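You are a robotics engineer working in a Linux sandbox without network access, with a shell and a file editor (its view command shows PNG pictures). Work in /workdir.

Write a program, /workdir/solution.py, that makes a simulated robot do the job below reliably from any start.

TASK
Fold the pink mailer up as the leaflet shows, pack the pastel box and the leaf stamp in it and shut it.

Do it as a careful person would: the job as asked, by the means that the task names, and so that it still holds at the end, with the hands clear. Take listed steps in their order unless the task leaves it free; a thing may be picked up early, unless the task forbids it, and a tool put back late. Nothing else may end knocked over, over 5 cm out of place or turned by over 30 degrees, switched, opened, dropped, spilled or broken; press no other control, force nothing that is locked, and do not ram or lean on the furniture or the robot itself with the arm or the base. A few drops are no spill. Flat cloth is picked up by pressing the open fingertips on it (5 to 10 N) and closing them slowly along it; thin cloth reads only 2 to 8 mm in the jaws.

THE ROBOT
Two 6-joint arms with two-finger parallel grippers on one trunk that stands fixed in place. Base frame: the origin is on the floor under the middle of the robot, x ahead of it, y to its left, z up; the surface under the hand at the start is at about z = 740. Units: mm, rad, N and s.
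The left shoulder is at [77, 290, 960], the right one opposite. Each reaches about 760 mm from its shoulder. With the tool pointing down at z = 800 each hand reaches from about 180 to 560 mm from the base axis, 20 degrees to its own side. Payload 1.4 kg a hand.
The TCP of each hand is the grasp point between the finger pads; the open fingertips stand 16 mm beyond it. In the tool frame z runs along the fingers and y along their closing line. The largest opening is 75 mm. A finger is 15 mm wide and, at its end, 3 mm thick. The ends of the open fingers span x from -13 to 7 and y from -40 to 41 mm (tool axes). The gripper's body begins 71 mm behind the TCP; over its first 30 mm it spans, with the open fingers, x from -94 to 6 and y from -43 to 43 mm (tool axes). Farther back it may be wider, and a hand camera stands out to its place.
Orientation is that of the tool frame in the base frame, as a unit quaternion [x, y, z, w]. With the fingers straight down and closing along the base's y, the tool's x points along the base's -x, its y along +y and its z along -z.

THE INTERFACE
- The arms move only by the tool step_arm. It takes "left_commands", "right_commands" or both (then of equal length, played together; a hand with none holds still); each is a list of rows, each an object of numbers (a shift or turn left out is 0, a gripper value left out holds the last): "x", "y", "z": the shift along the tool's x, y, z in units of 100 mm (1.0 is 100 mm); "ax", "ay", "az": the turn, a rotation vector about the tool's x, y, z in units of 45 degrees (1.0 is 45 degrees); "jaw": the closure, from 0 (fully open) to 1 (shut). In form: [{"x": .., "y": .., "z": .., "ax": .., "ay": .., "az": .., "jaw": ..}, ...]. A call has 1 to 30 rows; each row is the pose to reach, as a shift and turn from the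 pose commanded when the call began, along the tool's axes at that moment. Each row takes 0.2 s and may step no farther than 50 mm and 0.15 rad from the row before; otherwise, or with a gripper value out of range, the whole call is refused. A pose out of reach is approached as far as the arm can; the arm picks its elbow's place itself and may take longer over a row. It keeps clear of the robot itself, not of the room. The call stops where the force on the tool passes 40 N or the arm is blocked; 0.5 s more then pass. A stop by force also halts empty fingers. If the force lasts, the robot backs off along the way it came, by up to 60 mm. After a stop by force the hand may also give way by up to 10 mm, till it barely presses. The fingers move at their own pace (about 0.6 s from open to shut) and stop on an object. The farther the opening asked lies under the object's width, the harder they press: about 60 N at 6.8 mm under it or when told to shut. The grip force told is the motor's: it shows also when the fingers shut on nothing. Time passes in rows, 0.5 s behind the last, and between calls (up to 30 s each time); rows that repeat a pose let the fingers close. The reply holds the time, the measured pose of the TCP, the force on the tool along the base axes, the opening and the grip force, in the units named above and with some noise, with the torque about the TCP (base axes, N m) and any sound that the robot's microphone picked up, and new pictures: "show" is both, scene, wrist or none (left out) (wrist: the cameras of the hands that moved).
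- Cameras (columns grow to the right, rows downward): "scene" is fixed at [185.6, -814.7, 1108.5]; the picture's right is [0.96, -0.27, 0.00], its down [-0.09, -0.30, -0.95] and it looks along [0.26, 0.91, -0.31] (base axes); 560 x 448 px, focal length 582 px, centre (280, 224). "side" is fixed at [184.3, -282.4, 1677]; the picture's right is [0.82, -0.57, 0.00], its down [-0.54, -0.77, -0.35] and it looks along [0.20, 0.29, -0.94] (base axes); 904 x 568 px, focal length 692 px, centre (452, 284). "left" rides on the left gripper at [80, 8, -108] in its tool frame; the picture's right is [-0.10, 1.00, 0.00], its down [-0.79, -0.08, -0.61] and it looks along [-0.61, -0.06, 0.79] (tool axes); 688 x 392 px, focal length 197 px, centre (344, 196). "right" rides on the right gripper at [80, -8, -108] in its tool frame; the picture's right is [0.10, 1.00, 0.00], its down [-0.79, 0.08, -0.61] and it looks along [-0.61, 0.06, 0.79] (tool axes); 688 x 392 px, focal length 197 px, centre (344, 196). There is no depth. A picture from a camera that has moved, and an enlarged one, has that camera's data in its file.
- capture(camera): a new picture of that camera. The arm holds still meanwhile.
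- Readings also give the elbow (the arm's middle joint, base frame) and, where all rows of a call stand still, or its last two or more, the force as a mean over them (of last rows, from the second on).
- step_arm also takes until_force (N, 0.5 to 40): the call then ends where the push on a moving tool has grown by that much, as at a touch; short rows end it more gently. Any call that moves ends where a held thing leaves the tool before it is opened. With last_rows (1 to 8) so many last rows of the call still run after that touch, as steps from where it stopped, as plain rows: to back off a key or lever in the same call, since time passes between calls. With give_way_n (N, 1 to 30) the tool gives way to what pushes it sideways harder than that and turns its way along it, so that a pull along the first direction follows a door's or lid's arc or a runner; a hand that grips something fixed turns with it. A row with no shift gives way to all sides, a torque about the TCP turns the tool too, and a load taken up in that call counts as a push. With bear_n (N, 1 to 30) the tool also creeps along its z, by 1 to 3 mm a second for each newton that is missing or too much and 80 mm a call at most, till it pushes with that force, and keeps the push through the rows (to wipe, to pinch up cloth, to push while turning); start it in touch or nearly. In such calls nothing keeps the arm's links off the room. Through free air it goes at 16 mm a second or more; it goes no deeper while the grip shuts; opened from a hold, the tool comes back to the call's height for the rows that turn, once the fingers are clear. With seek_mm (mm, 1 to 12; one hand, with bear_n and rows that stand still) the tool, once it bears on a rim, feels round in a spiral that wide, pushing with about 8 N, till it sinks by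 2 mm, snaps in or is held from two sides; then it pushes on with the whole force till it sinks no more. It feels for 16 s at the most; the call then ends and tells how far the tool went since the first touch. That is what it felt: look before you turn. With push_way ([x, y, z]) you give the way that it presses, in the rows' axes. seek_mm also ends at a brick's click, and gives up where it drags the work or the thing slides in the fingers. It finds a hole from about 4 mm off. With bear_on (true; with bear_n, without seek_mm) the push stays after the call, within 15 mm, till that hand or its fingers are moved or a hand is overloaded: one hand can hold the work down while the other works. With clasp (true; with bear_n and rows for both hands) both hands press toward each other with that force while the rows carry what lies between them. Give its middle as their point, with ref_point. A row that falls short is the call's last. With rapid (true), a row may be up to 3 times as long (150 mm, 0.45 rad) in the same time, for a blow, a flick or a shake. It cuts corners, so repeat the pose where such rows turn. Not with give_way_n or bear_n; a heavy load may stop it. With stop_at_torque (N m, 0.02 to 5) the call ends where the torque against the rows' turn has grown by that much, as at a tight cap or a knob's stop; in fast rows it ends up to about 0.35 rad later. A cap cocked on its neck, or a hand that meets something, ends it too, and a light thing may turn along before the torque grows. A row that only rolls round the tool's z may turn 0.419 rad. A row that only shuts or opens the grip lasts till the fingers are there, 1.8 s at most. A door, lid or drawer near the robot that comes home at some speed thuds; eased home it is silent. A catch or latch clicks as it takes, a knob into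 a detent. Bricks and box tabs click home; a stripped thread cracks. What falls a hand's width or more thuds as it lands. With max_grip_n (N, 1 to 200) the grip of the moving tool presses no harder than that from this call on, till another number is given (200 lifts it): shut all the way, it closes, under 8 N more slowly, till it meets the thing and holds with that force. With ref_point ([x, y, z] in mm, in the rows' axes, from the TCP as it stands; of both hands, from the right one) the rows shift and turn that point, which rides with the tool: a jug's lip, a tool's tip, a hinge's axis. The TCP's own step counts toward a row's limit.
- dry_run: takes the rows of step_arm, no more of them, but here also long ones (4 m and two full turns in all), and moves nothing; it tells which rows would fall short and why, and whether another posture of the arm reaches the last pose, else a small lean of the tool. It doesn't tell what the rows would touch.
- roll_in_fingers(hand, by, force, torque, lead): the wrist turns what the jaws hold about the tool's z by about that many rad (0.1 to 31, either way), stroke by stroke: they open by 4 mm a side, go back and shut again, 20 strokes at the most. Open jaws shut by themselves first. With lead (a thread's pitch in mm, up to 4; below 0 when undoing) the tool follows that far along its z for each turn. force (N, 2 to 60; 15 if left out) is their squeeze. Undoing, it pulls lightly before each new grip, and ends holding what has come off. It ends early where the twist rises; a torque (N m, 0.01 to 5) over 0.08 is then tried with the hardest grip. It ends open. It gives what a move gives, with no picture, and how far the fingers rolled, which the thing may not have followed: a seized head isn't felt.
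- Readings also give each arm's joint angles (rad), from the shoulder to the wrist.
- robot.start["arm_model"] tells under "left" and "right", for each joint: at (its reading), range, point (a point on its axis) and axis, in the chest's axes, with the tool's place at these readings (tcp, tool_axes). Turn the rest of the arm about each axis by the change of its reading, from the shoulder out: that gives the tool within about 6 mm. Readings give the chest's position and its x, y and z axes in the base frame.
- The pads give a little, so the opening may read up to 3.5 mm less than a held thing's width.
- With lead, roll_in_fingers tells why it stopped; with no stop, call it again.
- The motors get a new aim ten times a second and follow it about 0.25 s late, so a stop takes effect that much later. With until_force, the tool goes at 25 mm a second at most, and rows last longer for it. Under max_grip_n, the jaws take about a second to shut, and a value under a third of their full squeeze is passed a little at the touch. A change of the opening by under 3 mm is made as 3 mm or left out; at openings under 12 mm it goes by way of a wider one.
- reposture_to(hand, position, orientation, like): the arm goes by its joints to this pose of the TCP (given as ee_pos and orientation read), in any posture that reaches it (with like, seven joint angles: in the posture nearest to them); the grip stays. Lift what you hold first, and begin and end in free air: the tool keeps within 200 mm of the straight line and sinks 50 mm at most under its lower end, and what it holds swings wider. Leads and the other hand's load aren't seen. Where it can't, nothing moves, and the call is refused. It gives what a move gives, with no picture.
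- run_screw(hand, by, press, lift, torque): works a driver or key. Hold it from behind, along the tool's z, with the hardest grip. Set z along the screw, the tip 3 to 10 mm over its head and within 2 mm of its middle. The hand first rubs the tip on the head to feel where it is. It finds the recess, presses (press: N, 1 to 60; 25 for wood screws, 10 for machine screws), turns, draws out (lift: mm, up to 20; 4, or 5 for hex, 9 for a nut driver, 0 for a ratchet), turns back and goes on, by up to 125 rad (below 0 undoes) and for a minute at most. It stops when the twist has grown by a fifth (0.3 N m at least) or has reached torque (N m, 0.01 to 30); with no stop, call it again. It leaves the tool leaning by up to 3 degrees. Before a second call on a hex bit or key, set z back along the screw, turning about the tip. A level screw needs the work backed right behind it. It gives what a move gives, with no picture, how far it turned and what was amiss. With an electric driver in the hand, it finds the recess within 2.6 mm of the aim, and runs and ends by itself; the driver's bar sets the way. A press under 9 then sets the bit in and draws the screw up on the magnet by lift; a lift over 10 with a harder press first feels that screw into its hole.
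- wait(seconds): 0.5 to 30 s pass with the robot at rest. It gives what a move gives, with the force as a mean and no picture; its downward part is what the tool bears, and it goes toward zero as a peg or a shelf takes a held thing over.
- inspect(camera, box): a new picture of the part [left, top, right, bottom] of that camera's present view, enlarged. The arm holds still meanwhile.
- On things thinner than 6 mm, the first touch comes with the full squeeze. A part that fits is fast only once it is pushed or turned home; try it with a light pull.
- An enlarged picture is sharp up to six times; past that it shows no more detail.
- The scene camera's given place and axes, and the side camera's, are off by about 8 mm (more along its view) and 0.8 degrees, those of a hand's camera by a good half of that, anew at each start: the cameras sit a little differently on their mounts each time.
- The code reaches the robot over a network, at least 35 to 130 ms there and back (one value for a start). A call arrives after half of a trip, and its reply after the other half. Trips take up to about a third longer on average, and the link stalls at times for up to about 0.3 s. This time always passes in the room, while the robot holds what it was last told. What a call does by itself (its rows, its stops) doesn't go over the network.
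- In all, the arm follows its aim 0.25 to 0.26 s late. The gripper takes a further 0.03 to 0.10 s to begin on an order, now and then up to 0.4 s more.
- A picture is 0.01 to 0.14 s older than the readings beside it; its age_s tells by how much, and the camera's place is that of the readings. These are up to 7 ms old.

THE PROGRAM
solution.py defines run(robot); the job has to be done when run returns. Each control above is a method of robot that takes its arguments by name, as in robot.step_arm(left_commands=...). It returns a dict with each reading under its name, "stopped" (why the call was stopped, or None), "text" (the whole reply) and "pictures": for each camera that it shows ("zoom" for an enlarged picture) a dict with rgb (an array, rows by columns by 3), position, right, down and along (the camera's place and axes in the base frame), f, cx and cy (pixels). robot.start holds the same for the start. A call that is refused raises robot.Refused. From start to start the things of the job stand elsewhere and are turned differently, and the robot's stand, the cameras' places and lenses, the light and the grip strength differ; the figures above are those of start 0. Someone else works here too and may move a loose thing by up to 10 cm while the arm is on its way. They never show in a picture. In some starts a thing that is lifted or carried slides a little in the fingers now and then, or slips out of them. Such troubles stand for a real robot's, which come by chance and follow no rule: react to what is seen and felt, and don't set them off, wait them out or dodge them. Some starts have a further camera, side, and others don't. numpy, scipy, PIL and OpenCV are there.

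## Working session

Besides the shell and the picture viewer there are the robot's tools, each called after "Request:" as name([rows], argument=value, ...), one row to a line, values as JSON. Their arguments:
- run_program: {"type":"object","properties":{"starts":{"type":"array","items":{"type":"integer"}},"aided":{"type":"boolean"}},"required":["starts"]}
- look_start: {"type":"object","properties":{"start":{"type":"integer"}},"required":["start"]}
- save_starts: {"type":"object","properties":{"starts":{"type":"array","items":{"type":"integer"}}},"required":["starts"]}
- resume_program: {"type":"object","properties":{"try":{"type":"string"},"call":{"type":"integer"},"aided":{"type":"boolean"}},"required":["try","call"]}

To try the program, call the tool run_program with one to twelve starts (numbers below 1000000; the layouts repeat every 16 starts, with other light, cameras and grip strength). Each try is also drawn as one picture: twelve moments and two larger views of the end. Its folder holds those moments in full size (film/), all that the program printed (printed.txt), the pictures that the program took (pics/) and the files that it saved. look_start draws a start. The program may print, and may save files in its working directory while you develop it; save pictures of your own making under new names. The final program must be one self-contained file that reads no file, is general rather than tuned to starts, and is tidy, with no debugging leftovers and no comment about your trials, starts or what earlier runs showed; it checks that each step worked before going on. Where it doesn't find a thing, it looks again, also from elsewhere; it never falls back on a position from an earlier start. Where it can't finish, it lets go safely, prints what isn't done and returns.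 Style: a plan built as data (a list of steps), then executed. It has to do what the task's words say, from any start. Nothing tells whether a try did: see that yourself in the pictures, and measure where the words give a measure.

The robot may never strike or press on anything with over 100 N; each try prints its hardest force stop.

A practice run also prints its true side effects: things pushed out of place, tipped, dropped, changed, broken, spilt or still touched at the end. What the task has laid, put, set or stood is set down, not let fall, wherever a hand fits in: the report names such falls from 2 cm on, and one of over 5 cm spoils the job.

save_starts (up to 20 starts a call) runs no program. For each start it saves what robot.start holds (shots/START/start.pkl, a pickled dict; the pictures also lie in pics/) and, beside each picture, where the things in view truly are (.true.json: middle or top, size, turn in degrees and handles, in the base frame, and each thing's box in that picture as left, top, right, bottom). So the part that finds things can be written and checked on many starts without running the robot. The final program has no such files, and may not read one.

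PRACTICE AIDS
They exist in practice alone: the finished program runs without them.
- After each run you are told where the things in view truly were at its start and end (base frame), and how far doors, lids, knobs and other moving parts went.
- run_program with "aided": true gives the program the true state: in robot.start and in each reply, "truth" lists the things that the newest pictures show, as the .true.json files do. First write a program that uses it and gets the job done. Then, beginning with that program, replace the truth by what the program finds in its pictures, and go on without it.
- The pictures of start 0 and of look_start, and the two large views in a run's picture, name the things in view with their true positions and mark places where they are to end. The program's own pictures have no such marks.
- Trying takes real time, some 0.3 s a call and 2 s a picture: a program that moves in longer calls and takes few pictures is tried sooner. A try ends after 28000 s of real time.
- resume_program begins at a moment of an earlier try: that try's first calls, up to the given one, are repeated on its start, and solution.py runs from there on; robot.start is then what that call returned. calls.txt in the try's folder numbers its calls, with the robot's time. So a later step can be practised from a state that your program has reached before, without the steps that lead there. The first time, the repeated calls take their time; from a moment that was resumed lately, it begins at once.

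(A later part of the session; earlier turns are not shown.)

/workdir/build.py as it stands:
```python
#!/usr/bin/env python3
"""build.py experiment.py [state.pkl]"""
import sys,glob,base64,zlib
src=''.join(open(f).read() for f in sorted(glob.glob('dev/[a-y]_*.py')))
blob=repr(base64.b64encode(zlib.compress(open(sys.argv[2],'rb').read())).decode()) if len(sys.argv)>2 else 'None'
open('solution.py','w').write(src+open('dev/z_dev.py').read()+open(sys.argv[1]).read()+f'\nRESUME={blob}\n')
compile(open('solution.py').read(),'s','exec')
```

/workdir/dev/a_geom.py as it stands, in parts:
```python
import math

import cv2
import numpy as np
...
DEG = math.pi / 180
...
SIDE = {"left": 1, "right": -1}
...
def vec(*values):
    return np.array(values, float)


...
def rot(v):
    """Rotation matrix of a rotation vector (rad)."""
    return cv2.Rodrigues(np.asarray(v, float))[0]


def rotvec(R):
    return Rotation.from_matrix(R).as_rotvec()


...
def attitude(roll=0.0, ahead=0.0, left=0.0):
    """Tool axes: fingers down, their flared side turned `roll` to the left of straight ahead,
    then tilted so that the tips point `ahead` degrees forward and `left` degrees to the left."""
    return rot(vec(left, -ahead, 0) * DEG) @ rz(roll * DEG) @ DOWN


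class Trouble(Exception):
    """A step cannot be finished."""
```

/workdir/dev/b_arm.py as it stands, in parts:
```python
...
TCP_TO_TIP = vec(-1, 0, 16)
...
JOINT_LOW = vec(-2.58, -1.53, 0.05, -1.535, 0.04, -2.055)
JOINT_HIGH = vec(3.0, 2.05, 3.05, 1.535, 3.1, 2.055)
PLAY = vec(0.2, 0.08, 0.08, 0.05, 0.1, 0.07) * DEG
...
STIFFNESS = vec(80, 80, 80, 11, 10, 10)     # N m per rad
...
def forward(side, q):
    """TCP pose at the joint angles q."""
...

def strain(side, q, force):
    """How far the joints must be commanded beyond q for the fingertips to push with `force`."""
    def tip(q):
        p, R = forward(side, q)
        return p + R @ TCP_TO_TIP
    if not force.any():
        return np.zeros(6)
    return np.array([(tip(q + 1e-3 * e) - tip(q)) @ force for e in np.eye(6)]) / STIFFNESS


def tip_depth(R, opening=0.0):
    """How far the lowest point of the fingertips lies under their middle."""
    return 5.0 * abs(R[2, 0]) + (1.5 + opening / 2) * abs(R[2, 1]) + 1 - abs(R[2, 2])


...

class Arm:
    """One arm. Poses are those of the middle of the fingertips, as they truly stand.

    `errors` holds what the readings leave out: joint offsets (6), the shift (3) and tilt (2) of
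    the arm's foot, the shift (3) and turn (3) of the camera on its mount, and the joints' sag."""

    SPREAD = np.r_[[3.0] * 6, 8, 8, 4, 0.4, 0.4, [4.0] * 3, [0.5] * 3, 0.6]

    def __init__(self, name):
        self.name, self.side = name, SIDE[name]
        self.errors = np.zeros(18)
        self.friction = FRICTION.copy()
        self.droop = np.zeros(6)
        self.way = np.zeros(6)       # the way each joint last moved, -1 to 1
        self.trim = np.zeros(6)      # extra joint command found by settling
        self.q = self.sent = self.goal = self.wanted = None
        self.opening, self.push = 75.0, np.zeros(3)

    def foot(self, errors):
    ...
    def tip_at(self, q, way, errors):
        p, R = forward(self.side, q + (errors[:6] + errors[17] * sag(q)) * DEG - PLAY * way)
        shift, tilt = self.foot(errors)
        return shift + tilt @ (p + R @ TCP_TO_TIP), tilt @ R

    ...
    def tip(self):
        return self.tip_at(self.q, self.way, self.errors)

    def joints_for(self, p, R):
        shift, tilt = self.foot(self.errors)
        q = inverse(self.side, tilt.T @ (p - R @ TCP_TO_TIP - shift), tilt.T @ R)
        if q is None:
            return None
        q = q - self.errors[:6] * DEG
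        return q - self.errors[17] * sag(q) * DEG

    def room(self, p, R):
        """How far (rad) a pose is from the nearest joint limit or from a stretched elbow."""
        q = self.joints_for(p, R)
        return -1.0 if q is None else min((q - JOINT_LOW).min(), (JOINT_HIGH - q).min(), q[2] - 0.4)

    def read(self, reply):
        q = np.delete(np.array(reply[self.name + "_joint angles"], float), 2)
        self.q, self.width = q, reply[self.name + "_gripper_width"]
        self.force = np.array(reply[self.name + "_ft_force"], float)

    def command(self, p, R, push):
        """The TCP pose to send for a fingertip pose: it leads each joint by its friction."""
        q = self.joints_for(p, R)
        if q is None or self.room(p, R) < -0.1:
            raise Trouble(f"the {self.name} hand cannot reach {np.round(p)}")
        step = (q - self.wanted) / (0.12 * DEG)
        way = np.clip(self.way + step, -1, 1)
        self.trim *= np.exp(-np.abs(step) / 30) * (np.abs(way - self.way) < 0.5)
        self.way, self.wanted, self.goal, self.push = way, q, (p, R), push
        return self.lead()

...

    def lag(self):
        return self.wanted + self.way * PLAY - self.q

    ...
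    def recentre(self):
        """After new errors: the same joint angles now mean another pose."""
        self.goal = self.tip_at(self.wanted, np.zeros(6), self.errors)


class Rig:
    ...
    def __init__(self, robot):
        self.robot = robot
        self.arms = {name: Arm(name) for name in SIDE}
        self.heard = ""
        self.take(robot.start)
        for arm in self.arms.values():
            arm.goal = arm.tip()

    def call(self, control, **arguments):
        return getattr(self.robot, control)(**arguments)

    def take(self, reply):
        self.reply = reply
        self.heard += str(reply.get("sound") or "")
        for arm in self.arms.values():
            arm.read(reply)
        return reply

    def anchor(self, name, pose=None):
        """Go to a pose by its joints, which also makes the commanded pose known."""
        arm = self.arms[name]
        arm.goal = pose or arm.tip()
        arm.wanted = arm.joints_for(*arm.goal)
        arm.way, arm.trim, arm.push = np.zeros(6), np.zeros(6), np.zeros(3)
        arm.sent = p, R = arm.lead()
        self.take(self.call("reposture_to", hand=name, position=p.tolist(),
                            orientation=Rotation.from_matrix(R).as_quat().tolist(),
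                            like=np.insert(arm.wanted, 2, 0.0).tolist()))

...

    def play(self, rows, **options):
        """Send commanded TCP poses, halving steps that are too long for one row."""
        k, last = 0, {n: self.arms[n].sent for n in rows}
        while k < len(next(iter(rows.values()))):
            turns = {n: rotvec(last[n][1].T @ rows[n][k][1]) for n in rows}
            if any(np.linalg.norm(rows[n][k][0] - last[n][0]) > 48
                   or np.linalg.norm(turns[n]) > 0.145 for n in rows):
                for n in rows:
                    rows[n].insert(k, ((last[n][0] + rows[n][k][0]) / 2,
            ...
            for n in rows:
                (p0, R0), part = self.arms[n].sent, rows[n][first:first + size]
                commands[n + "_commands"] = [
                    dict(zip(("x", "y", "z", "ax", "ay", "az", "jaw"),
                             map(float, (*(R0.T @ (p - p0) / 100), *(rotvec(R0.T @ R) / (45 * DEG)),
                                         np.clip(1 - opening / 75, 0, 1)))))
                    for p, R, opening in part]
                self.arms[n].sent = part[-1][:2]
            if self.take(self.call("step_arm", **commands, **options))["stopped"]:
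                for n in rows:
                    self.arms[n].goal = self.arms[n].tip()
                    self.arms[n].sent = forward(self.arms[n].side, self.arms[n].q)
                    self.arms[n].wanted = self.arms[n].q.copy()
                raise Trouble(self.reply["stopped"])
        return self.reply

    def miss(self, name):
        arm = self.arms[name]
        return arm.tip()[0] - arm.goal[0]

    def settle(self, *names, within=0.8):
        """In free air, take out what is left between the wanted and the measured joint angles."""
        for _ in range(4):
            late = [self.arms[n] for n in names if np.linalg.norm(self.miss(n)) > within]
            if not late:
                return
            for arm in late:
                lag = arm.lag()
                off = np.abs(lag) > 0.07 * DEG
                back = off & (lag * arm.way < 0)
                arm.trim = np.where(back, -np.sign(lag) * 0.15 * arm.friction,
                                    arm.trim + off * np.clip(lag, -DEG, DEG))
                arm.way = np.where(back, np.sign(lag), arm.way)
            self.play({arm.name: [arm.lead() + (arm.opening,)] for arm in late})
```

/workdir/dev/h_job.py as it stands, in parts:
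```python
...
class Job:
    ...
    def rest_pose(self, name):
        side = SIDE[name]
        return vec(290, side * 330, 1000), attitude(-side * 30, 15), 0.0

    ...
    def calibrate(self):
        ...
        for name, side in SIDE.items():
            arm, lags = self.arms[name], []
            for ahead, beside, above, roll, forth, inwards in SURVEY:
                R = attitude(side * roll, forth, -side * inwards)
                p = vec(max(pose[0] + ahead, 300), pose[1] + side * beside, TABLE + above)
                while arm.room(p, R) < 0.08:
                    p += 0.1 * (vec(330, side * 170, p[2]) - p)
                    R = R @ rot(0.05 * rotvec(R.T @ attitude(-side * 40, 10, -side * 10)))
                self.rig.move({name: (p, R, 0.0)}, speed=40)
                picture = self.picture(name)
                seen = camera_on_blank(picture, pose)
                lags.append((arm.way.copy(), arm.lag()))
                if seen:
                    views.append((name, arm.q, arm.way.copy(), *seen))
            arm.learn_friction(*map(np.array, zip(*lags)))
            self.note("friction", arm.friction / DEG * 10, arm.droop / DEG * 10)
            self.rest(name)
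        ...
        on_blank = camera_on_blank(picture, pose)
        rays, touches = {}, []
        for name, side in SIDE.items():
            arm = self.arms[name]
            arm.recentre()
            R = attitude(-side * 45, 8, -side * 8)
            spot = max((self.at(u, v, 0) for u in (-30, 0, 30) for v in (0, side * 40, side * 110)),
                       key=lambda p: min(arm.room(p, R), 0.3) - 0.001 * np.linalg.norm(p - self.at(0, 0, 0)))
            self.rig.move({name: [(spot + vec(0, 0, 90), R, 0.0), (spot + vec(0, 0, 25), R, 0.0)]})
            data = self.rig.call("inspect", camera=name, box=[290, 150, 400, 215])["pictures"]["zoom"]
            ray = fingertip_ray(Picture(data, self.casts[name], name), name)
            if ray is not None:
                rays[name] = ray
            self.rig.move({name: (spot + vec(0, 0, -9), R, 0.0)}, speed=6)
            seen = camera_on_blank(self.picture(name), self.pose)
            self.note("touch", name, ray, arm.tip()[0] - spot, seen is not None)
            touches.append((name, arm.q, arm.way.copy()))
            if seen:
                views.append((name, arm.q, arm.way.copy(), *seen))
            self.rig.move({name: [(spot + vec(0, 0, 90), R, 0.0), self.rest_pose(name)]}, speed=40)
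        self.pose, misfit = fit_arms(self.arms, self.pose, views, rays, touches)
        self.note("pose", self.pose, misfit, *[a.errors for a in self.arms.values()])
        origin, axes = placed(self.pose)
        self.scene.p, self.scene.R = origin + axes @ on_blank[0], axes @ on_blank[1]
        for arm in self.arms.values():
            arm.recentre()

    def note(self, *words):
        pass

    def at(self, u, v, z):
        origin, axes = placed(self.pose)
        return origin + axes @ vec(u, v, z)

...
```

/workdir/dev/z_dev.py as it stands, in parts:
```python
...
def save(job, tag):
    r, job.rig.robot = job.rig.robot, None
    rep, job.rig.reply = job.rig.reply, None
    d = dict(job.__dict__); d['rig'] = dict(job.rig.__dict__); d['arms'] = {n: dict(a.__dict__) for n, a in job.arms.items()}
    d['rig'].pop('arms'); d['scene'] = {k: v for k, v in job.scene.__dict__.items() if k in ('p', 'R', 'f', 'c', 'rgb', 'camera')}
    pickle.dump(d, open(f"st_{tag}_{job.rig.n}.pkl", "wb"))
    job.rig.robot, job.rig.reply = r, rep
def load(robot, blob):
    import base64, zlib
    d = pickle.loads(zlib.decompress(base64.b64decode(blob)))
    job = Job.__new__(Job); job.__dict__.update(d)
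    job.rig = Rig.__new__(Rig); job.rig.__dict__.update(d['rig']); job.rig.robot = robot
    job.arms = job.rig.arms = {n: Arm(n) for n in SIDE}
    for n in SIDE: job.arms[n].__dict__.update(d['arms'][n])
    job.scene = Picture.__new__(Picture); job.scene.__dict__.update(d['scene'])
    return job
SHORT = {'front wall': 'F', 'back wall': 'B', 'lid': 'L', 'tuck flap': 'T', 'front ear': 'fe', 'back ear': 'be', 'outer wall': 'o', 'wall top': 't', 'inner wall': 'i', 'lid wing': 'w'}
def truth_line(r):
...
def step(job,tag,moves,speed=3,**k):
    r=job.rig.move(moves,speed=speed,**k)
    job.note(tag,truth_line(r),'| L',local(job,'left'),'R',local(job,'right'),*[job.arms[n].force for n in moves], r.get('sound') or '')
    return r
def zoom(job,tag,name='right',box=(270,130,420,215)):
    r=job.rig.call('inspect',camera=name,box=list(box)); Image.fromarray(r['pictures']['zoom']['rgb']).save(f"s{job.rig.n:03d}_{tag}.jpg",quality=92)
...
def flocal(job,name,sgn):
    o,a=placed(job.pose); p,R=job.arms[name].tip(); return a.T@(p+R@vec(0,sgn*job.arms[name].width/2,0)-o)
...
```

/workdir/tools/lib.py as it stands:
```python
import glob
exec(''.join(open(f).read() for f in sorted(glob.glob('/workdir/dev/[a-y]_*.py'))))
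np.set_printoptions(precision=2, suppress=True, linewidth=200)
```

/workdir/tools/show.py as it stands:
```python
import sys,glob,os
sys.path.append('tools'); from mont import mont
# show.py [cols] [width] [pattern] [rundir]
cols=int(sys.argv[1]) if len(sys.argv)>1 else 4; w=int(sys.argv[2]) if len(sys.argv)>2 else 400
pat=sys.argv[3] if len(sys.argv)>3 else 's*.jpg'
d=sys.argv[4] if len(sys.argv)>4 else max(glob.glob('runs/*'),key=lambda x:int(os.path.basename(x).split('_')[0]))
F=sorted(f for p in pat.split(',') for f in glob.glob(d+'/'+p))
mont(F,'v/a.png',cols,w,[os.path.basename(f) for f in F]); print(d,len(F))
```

```bash
cd /workdir && python3 - <<'EOF'
s=open('dev/b_arm.py').read()
a=s.index('def strain('); b=s.index('def tip_depth(')
s=s[:a]+'''def strain(side, q, point, force):
    """How far the joints must be commanded beyond q for a point of the tool to push with `force`."""
    def place(q):
        p, R = forward(side, q)
        return p + R @ point
    if not force.any():
        return np.zeros(6)
    return np.array([(place(q + 1e-3 * e) - place(q)) @ force for e in np.eye(6)]) / STIFFNESS


'''+s[b:]
s=s.replace('''class Arm:
''','''@dataclass
class Aim:
    """A waypoint of a hand. What is left out stays as it was."""
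    p: np.ndarray = None        # the end of the working finger's pad
    R: np.ndarray = None
    gap: float = None           # between the pads
    push: np.ndarray = None     # N, at p
    finger: float = None        # which one works: -1 or 1 along the tool's y, 0 for their middle
    shut: bool = None           # the jaws squeeze what keeps them `gap` apart

    def after(self, last):
        aim = Aim(*(old if new is None else new for old, new in zip(astuple(last), astuple(self))))
        if self.p is None:
            aim.p = last.p + last.R[:, 1] * (aim.finger - last.finger) * last.gap / 2
        return aim

    def middle(self):
        return self.p - self.R[:, 1] * self.finger * self.gap / 2

    def towards(self, other, t):
        """The aim a share t of the way to another one."""
        start = Aim(finger=other.finger).after(self)
        p, gap, push, finger = (a + t * (b - a) for a, b in (
            (start.p, other.p), (self.gap, other.gap), (self.push, other.push), (self.finger, other.finger)))
        R = self.R @ rot(t * rotvec(self.R.T @ other.R))
        return Aim(p + R[:, 1] * (finger - other.finger) * gap / 2, R, gap, push, finger, other.shut)


class Arm:
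''')
s=s.replace('''        self.q = self.sent = self.goal = self.wanted = None
        self.opening, self.push = 75.0, np.zeros(3)
''','''        self.q = self.sent = self.aim = self.wanted = None
''')
a=s.index('    def command(self'); b=s.index('    def lag(self')
s=s[:a]+'''    def command(self, aim):
        """The row to send for an aim: it leads each joint by its friction and by the push."""
        if self.room(aim.middle(), aim.R) < -0.1:
            raise Trouble(f"the {self.name} hand cannot reach {np.round(aim.p)}")
        q = self.joints_for(aim.middle(), aim.R)
        step = (q - self.wanted) / (0.12 * DEG)
        way = np.clip(self.way + step, -1, 1)
        self.trim *= np.exp(-np.abs(step) / 30) * (np.abs(way - self.way) < 0.5)
        self.way, self.wanted, self.aim = way, q, aim
        return self.lead()

    def lead(self):
        aim = self.aim
        q = (self.wanted + self.way * (self.friction + PLAY) + self.droop + self.trim
             + strain(self.side, self.wanted, TCP_TO_TIP + vec(0, aim.finger * aim.gap / 2, 0), aim.push))
        return *forward(self.side, np.clip(q, JOINT_LOW, JOINT_HIGH)), 0.0 if aim.shut else aim.gap

'''+s[b:]
s=s.replace('''        self.goal = self.tip_at(self.wanted, np.zeros(6), self.errors)''','''        self.aim = Aim(*self.tip_at(self.wanted, np.zeros(6), self.errors), finger=0).after(self.aim)''')
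s=s.replace('''            arm.goal = arm.tip()

''','''            arm.aim = Aim(*arm.tip(), arm.width, np.zeros(3), 0, False)

''')
a=s.index('    def anchor('); b=s.index('    def play(')
s=s[:a]+'''    def anchor(self, name, aim=None):
        """Go to an aim by the joints, which also makes the commanded pose known."""
        arm = self.arms[name]
        arm.aim = (aim or Aim(*arm.tip(), push=np.zeros(3), finger=0)).after(arm.aim)
        arm.wanted = arm.joints_for(arm.aim.middle(), arm.aim.R)
        arm.way, arm.trim = np.zeros(6), np.zeros(6)
        arm.sent = p, R = arm.lead()[:2]
        self.take(self.call("reposture_to", hand=name, position=p.tolist(),
                            orientation=Rotation.from_matrix(R).as_quat().tolist(),
                            like=np.insert(arm.wanted, 2, 0.0).tolist()))

    def move(self, paths, speed=30.0, hold=0, **options):
        """Run each hand through its aims, at `speed` mm a row. Two hands pass theirs together."""
        paths = {n: p if isinstance(p, list) else [p] for n, p in paths.items()}
        rows = {n: [] for n in paths}
        legs = max(len(p) for p in paths.values())
        for leg in range(legs):
            ends = {n: (self.arms[n].aim, (p[leg] if leg < len(p) else Aim()).after(self.arms[n].aim))
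                    for n, p in paths.items()}
            count = math.ceil(max(max(np.linalg.norm(b.middle() - a.middle()) / speed,
                                      np.linalg.norm(rotvec(a.R.T @ b.R)) / min(0.1, speed * 0.012),
                                      np.linalg.norm(b.push - a.push) / 4, 1) for a, b in ends.values()))
            shares = list(np.arange(1, count + 1) / count)
            if leg == legs - 1 and speed > 12:
                shares[-1:] = [1 - 0.45 / count, 1 - 0.15 / count, 1.0]
            for n, (a, b) in ends.items():
                rows[n] += [self.arms[n].command(a.towards(b, t)) for t in shares]
        return self.play({n: r + r[-1:] * hold for n, r in rows.items()}, **options)

'''+s[b:]
a=s.index('            if self.take(self.call("step_arm"'); b=s.index('        return self.reply\n\n    def miss')
s=s[:a]+'''            reply = self.take(self.call("step_arm", **commands, **options))
            if reply["stopped"] or "out of reach" in reply["text"]:
                raise Trouble(reply["stopped"] or "a pose is out of reach")
'''+s[b:]
s=s.replace("arm.goal[0]","arm.aim.middle()").replace("[arm.lead() + (arm.opening,)]","[arm.lead()]")
open('dev/b_arm.py','w').write(s)
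s=open('dev/a_geom.py').read()
s=s.replace("import math\n","import math\nfrom dataclasses import astuple, dataclass\n")
open('dev/a_geom.py','w').write(s)
s=open('dev/h_job.py').read()
s=s.replace("return vec(290, side * 330, 1000), attitude(-side * 30, 15), 0.0","return Aim(vec(290, side * 330, 1000), attitude(-side * 30, 15), 0.0, np.zeros(3), 0, False)")
s=s.replace("{name: (p, R, 0.0)}","{name: Aim(p, R)}").replace("[(spot + vec(0, 0, 90), R, 0.0), (spot + vec(0, 0, 25), R, 0.0)]","[Aim(spot + vec(0, 0, 90), R), Aim(spot + vec(0, 0, 25))]")
s=s.replace("(spot + vec(0, 0, -9), R, 0.0)","Aim(spot + vec(0, 0, -9))").replace("[(spot + vec(0, 0, 90), R, 0.0), self.rest_pose","[Aim(spot + vec(0, 0, 90)), self.rest_pose")
open('dev/h_job.py','w').write(s)
s=open('dev/z_dev.py').read()
s=s.replace("    d['rig'].pop('arms')","    for a in d['arms'].values(): a['aim'] = astuple(a['aim'])\n    d['rig'].pop('arms')")
s=s.replace("    for n in SIDE: job.arms[n].__dict__.update(d['arms'][n])","""    for n in SIDE:
        a = d['arms'][n]; a['aim'] = Aim(*a['aim']) if 'aim' in a else Aim(*a['goal'], a['opening'], np.zeros(3), 0, False)
        job.arms[n].__dict__.update(a)""")
s=s.replace("*[job.arms[n].force for n in moves]","*[(job.arms[n].force,job.arms[n].width) for n in moves][0]")
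open('dev/z_dev.py','w').write(s)
EOF
cat > ex/12.py <<'EOF'
def experiment(job):
    g=job.rig; at=job.at; T=job.turned; W=lambda *v: way(job,*v); h='right'; v=-25
    pin=vec(-41,v,3)
    def lean(a):
        e=vec(-51.6-61*math.cos(a*DEG),v,1+61*math.sin(a*DEG))-pin
        return T(90,-math.degrees(math.atan2(e[2],-e[0])),0),np.linalg.norm(e)
    g.move({h:[Aim(at(-41,v,70),T(90,2,0),75,finger=-1),Aim(at(-41,v,8))]}); g.settle(h)
    step(job,'down',{h:[Aim(at(*pin),T(90,4,0)),Aim(push=W(0,0,-26))]}); job.note(flocal(job,h,1),flocal(job,h,-1))
    step(job,'shut',{h:Aim(gap=71.5,shut=True)},hold=5,max_grip_n=12); job.note(flocal(job,h,1),flocal(job,h,-1),g.reply[h+'_gripper_force'])
    for a in (5,10,15,20,30,40,50,60):
        R,w=lean(a)
        step(job,f'a{a}',{h:Aim(at(*pin),R,w)},speed=3); job.note(flocal(job,h,1),flocal(job,h,-1))
        if a>6 and 'F=' not in truth_line(g.reply): return
    step(job,'open',{h:Aim(gap=75,shut=False)},hold=3,max_grip_n=200)
    r=g.call('wait',seconds=5); job.note('wait',truth_line(r))
    save(job,'up')
EOF
./build.py ex/12.py runs/009_start3/st_cal_53.pkl
```

```text
(no output)
```

Request:
resume_program(try="009_start3", call=53, aided=true)

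```text
start 3: the program ran to its end; ended at 100 s after 7 calls; force stops 1, the hardest at 40 N; side effects: none; picture: runs/020_start3/film.png
truly, at the start (base frame, mm): pink mailer middle [375.0, -65.0, 741.0], turned -95.0 degrees; pastel box middle [371.0, 290.0, 749.0], turned -29.0 degrees; pink mailer inside top [379.0, -66.0, 743.0], turned -95.0 degrees; leaf stamp middle [412.0, -328.0, 749.0], turned -77.0 degrees; pink mailer right wall top middle [363.0, -218.0, 741.0], turned to -0.0 degrees (shut 90.0, open 0.0); pink mailer right outer wall middle [365.0, -184.0, 741.0], turned to -0.0 degrees (shut 90.0, open 0.0); pink mailer right inner wall middle [360.0, -251.0, 741.0], turned to -0.0 degrees (shut 90.0, open 0.0); pink mailer right front ear middle [286.0, -166.0, 741.0], turned to -0.0 degrees (shut 90.0, open 0.0); pink mailer left front ear middle [303.0, 48.0, 741.0], turned to -0.0 degrees (shut 90.0, open 0.0); pink mailer left inner wall middle [389.0, 120.0, 741.0], turned to -0.0 degrees (shut 90.0, open 0.0); pink mailer left wall top middle [387.0, 87.0, 741.0], turned to -0.0 degrees (shut 90.0, open 0.0); pink mailer left outer wall middle [384.0, 53.0, 741.0], turned to -0.0 degrees (shut 90.0, open 0.0); pink mailer right back ear middle [447.0, -179.0, 741.0], turned to 0.0 degrees (shut 90.0, open 0.0); pink mailer front wall middle [293.0, -59.0, 741.0], turned to 0.0 degrees (shut 90.0, open 0.0); pink mailer left back ear middle [463.0, 35.0, 741.0], turned to 0.0 degrees (shut 90.0, open 0.0); pink mailer back wall middle [457.0, -72.0, 741.0], turned to -0.0 degrees (shut 90.0, open 0.0)
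truly, at the end (base frame, mm): pink mailer middle [377.0, -66.0, 742.0], turned -94.0 degrees; pastel box middle [371.0, 290.0, 749.0], turned -29.0 degrees; pink mailer inside top [381.0, -66.0, 743.0], turned -94.0 degrees; leaf stamp middle [412.0, -328.0, 749.0], turned -77.0 degrees; pink mailer front wall middle [296.0, -60.0, 742.0], turned to 0.1 degrees (shut 90.0, open 0.0); pink mailer right front ear middle [290.0, -168.0, 742.0], turned to 0.0 degrees (shut 90.0, open 0.0); pink mailer right outer wall middle [369.0, -185.0, 742.0], turned to 0.3 degrees (shut 90.0, open 0.0); pink mailer left front ear middle [304.0, 47.0, 742.0], turned to 0.0 degrees (shut 90.0, open 0.0); pink mailer right wall top middle [367.0, -219.0, 742.0], turned to -0.0 degrees (shut 90.0, open 0.0); pink mailer back wall middle [459.0, -72.0, 742.0], turned to -0.0 degrees (shut 90.0, open 0.0); pink mailer left outer wall middle [386.0, 53.0, 742.0], turned to 0.0 degrees (shut 90.0, open 0.0); pink mailer right inner wall middle [364.0, -251.0, 742.0], turned to -0.0 degrees (shut 90.0, open 0.0); pink mailer right back ear middle [450.0, -179.0, 742.0], turned to 0.0 degrees (shut 90.0, open 0.0); pink mailer left wall top middle [388.0, 86.0, 742.0], turned to -0.0 degrees (shut 90.0, open 0.0); pink mailer left back ear middle [465.0, 36.0, 742.0], turned to 0.0 degrees (shut 90.0, open 0.0); pink mailer left inner wall middle [390.0, 119.0, 742.0], turned to -0.0 degrees (shut 90.0, open 0.0)
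truly, parts that move: pink mailer right wall top turns from 90 (shut) to 0 (open) degrees: -0 at the start, -0 to -0 on the way, -0 at the end; pink mailer right outer wall turns from 90 (shut) to 0 (open) degrees: -0 at the start, -0 to 0.3 on the way, 0.3 at the end; pink mailer right inner wall turns from 90 (shut) to 0 (open) degrees: -0 at the start, -0 to -0 on the way, -0 at the end; pink mailer right front ear turns from 90 (shut) to 0 (open) degrees: -0 at the start, -0 to -0 on the way, 0 at the end; pink mailer left front ear turns from 90 (shut) to 0 (open) degrees: -0 at the start, -0 to -0 on the way, 0 at the end; pink mailer left inner wall turns from 90 (shut) to 0 (open) degrees: -0 at the start, -0 to -0 on the way, -0 at the end; pink mailer left wall top turns from 90 (shut) to 0 (open) degrees: -0 at the start, -0 to -0 on the way, -0 at the end; pink mailer left outer wall turns from 90 (shut) to 0 (open) degrees: -0 at the start, -0 to -0 on the way, 0 at the end
n, r in rows.items()}, **options)
           ~~~~~~~~~^^^^^^^^^^^^^^^^^^^^^^^^^^^^^^^^^^^^^^^^^^^^^^^^^^^^^^^^^^^^
  File "solution.py", line 314, in play
    raise Trouble(reply["stopped"] or "a pose is out of reach")
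<run_path>.Trouble: stopped in row 3 (right hand): the force on the tool passed its limit at 40 N (the readings are from after the stop); the commanded pose is now the measured one
```

```bash
cd /workdir && cut -c1-330 runs/020_start3/log.txt
```

```text
[59] down M375,-65,741 -5 t0 | L [-113.2  385.6  266.2] R [-84.2 -26.5  -1.4] [ 5.9  0.3 27.8] 73.9 
[59] [-121.1  -26.5   -2.5] [-47.2 -26.6  -0.3]
[60] TEXT stops so far: 1, the hardest at 40 N / stopped in row 3 (right hand): the force on the tool passed its limit at 40 N (the readings are from after the stop); the commanded pose is now the measured one
Traceback (most recent call last):
  File "solution.py", line 742, in run
    try: experiment(job)
         ~~~~~~~~~~^^^^^
  File "solution.py", line 764, in experiment
    step(job,'shut',{h:Aim(gap=71.5,shut=True)},hold=5,max_grip_n=12); job.note(flocal(job,h,1),flocal(job,h,-1),g.reply[h+'_gripper_force'])
    ~~~~^^^^^^^^^^^^^^^^^^^^^^^^^^^^^^^^^^^^^^^^^^^^^^^^^^^^^^^^^^^^^
  File "solution.py", line 745, in step
    r=job.rig.move(moves,speed=speed,**k)
  File "solution.py", line 287, in move
    return self.play({n: r + r[-1:] * hold for n, r in rows.items()}, **options)
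           ~~~~~~~~~^^^^^^^^^^^^^^^^^^^^^^^^^^^^^^^^^^^^^^^^^^^^^^^^^^^^^^^^^^^^
  File "solution.py", line 314, in play
    raise Trouble(reply["stopped"] or "a pose is out of reach")
<run_path>.Trouble: stopped in row 3 (right hand): the force on the tool passed its limit at 40 N (the readings are from after the stop); the commanded pose is now the measured one
```

```bash
cd /workdir && cat > /tmp/k2.py <<'EOF'
import sys,pickle; sys.path.append('/workdir/tools')
from lib import *
D=pickle.load(open('/workdir/runs/014_start3/K.pkl','rb'))
def tip(s,q):
    p,R=forward(s,q); return p+R@TCP_TO_TIP
def res(c):
    out=[]
    for grp in (D[1:9],D[10:18]):
        P=np.array([tip(s,q-np.array([c[0],c[1],c[1],c[2],c[2],c[2]])*(cmd-q)) for s,cmd,q,F,M in grp]); out.append(P-P.mean(0))
    return np.concatenate(out).ravel()
r=least_squares(res,[0,0,0.]); print(r.x*100,np.std(res(r.x)),np.std(res(np.zeros(3)))); print(res(r.x).reshape(-1,3).T)
EOF
python3 /tmp/k2.py
python3 - <<'EOF'
s=open('/workdir/ex/12.py').read()
s=s.replace("Aim(push=W(0,0,-26))]}); job.note(flocal(job,h,1),flocal(job,h,-1))","Aim(push=W(0,0,-16))]}); job.note(flocal(job,h,1),flocal(job,h,-1)); zoom(job,'down',box=(220,110,460,240))")
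s=s.replace("max_grip_n=12); job.note(flocal(job,h,1),flocal(job,h,-1),g.reply[h+'_gripper_force'])","max_grip_n=10); job.note(flocal(job,h,1),flocal(job,h,-1),g.reply[h+'_gripper_force']); zoom(job,'shut',box=(220,110,460,240))")
s=s.replace("Aim(at(*pin),R,w)","Aim(at(*pin),R,w,W(0,0,-22))")
open('/workdir/ex/12.py','w').write(s)
EOF
./build.py ex/12.py runs/009_start3/st_cal_53.pkl
```

```text
[22.96  8.67  5.73] 0.9064180291480699 1.479739746423765
[[-1.06 -0.35 -0.14  0.7   0.44  1.92 -1.96  0.45 -0.81 -0.67 -0.23  0.33 -0.11 -0.33  1.12  0.71]
 [ 0.4   1.37 -1.73  1.25 -0.06 -0.09 -1.28  0.13  0.62  0.69 -1.05  0.96 -0.21 -0.18 -0.58 -0.25]
 [ 0.27  1.   -0.58  1.31  0.88  0.28 -3.2   0.04  0.04  0.19 -0.12  0.26 -0.45 -0.28  0.58 -0.22]]
```

Request:
resume_program(try="009_start3", call=53, aided=true)

```text
start 3: the program ran to its end; ended at 110 s after 16 calls; force stops 0; side effects: swap box is still touched; picture: runs/021_start3/film.png
truly, at the start (base frame, mm): pink mailer middle [375.0, -65.0, 741.0], turned -95.0 degrees; pastel box middle [371.0, 290.0, 749.0], turned -29.0 degrees; pink mailer inside top [379.0, -66.0, 743.0], turned -95.0 degrees; leaf stamp middle [412.0, -328.0, 749.0], turned -77.0 degrees; pink mailer right wall top middle [363.0, -218.0, 741.0], turned to -0.0 degrees (shut 90.0, open 0.0); pink mailer right outer wall middle [365.0, -184.0, 741.0], turned to -0.0 degrees (shut 90.0, open 0.0); pink mailer right inner wall middle [360.0, -251.0, 741.0], turned to -0.0 degrees (shut 90.0, open 0.0); pink mailer right front ear middle [286.0, -166.0, 741.0], turned to -0.0 degrees (shut 90.0, open 0.0); pink mailer left front ear middle [303.0, 48.0, 741.0], turned to -0.0 degrees (shut 90.0, open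 0.0); pink mailer left inner wall middle [389.0, 120.0, 741.0], turned to -0.0 degrees (shut 90.0, open 0.0); pink mailer left wall top middle [387.0, 87.0, 741.0], turned to -0.0 degrees (shut 90.0, open 0.0); pink mailer left outer wall middle [384.0, 53.0, 741.0], turned to -0.0 degrees (shut 90.0, open 0.0); pink mailer right back ear middle [447.0, -179.0, 741.0], turned to 0.0 degrees (shut 90.0, open 0.0); pink mailer front wall middle [293.0, -59.0, 741.0], turned to 0.0 degrees (shut 90.0, open 0.0); pink mailer left back ear middle [463.0, 35.0, 741.0], turned to 0.0 degrees (shut 90.0, open 0.0); pink mailer back wall middle [457.0, -72.0, 741.0], turned to -0.0 degrees (shut 90.0, open 0.0)
truly, at the end (base frame, mm): pink mailer middle [370.0, -64.0, 742.0], turned -95.0 degrees; pastel box middle [371.0, 290.0, 749.0], turned -29.0 degrees; pink mailer inside top [374.0, -64.0, 743.0], turned -95.0 degrees; leaf stamp middle [412.0, -328.0, 749.0], turned -77.0 degrees; pink mailer front wall middle [289.0, -57.0, 744.0], turned to 4.7 degrees (shut 90.0, open 0.0); pink mailer right front ear middle [281.0, -164.0, 744.0], turned to 0.0 degrees (shut 90.0, open 0.0); pink mailer right outer wall middle [360.0, -182.0, 742.0], turned to 0.1 degrees (shut 90.0, open 0.0); pink mailer back wall middle [452.0, -71.0, 742.0], turned to -0.0 degrees (shut 90.0, open 0.0); pink mailer right wall top middle [357.0, -216.0, 742.0], turned to -0.0 degrees (shut 90.0, open 0.0); pink mailer left front ear middle [299.0, 50.0, 744.0], turned to 0.0 degrees (shut 90.0, open 0.0); pink mailer right back ear middle [441.0, -178.0, 742.0], turned to 0.0 degrees (shut 90.0, open 0.0); pink mailer left outer wall middle [380.0, 55.0, 742.0], turned to 0.1 degrees (shut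 90.0, open 0.0); pink mailer right inner wall middle [355.0, -249.0, 742.0], turned to -0.0 degrees (shut 90.0, open 0.0); pink mailer left back ear middle [459.0, 37.0, 742.0], turned to 0.1 degrees (shut 90.0, open 0.0); pink mailer left wall top middle [383.0, 89.0, 742.0], turned to -0.0 degrees (shut 90.0, open 0.0); pink mailer lid middle [532.0, -77.0, 742.0], turned to 0.0 degrees (shut 90.0, open 0.0)
truly, parts that move: pink mailer right wall top turns from 90 (shut) to 0 (open) degrees: -0 at the start, -0 to -0 on the way, -0 at the end; pink mailer right outer wall turns from 90 (shut) to 0 (open) degrees: -0 at the start, -0 to 0.2 on the way, 0.1 at the end; pink mailer right inner wall turns from 90 (shut) to 0 (open) degrees: -0 at the start, -0 to -0 on the way, -0 at the end; pink mailer right front ear turns from 90 (shut) to 0 (open) degrees: -0 at the start, -0 to -0 on the way, 0 at the end; pink mailer left front ear turns from 90 (shut) to 0 (open) degrees: -0 at the start, -0 to -0 on the way, 0 at the end; pink mailer left inner wall turns from 90 (shut) to 0 (open) degrees: -0 at the start, -0 to -0 on the way, -0 at the end; pink mailer left wall top turns from 90 (shut) to 0 (open) degrees: -0 at the start, -0 to -0 on the way, -0 at the end; pink mailer left outer wall turns from 90 (shut) to 0 (open) degrees: -0 at the start, -0 to 0.1 on the way, 0.1 at the end
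5, in step
    r=job.rig.move(moves,speed=speed,**k)
  File "solution.py", line 286, in move
    rows[n] += [self.arms[n].command(a.towards(b, t)) for t in shares]
                ~~~~~~~~~~~~~~~~~~~~^^^^^^^^^^^^^^^^^
  File "solution.py", line 209, in command
    raise Trouble(f"the {self.name} hand cannot reach {np.round(aim.p)}")
<run_path>.Trouble: the right hand cannot reach [330. -85. 743.]
```

```bash
cd /workdir && cut -c1-230 runs/021_start3/log.txt | grep -v '^ '; python3 tools/show.py 2 600
```

```text
[59] down M375,-65,741 -5 t0 | L [-113.2  385.6  266.2] R [-80.6 -23.9   1.1] [ 3.1  0.7 19. ] 73.9 
[59] [-117.5  -23.8   -0.8] [-43.7 -24.    3. ]
[61] shut M374,-65,741 -5 t0 | L [-112.8  385.6  266.7] R [-83.5 -24.9  -0.2] [-0.8  1.3 16.5] 64.6 
[61] [-115.8  -24.9   -1.2] [-51.2 -25.    0.8] 11.6
[63] a5 M374,-65,741 -5 t0 F=6.5 | L [-113.3  385.5  266.7] R [-82.7 -24.8   2.9] [-3.4 -1.1 21.8] 64.3 
[63] [-114.7  -24.8    5.2] [-50.6 -24.9   0.7]
[64] a10 M374,-65,741 -5 t0 F=11.0 | L [-113.3  385.5  266.7] R [-82.4 -25.    5.4] [-4.4 -0.7 21. ] 64.3 
[64] [-114.2  -25.     9.9] [-50.5 -25.    0.8]
[65] a15 M374,-65,741 -5 t0 F=15.3 | L [-113.3  385.5  266.7] R [-81.4 -24.9   7.4] [-3.6 -0.3 21.5] 64.0 
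[65] [-112.7  -24.9   14. ] [-50.1 -24.9   0.7]
[66] a20 M374,-65,741 -5 t0 F=20.3 | L [-113.3  385.5  266.7] R [-80.6 -25.   10. ] [-4.7 -1.3 20.7] 63.7 
[66] [-111.1  -25.    19.1] [-50.  -25.    0.9]
[67] a30 M374,-65,742 -5 t0 F=4.7 | L [-113.3  385.5  266.7] R [-73.2 -23.7  10.7] [-2.  -0.8 17.7] 44.5 
[67] [-93.4 -23.9  19.9] [-53.  -23.4   1.4]
[68] a40 M370,-64,742 -5 t0 F=4.7 | L [-113.3  385.5  266.7] R [-57.3 -21.6   2.1] [-1.4  0.6 16. ] 0.0 
[68] [-57.3 -21.6   2.1] [-57.3 -21.6   2.1]
[69] a50 M370,-64,742 -5 t0 F=4.7 | L [-113.3  385.5  266.7] R [-56.  -22.    1.3] [-5.4 -2.8 15.2] 0.0 
[69] [-56.  -22.    1.3] [-56.  -22.    1.3]
Traceback (most recent call last):
<run_path>.Trouble: the right hand cannot reach [330. -85. 743.]

runs/021_start3 2
```

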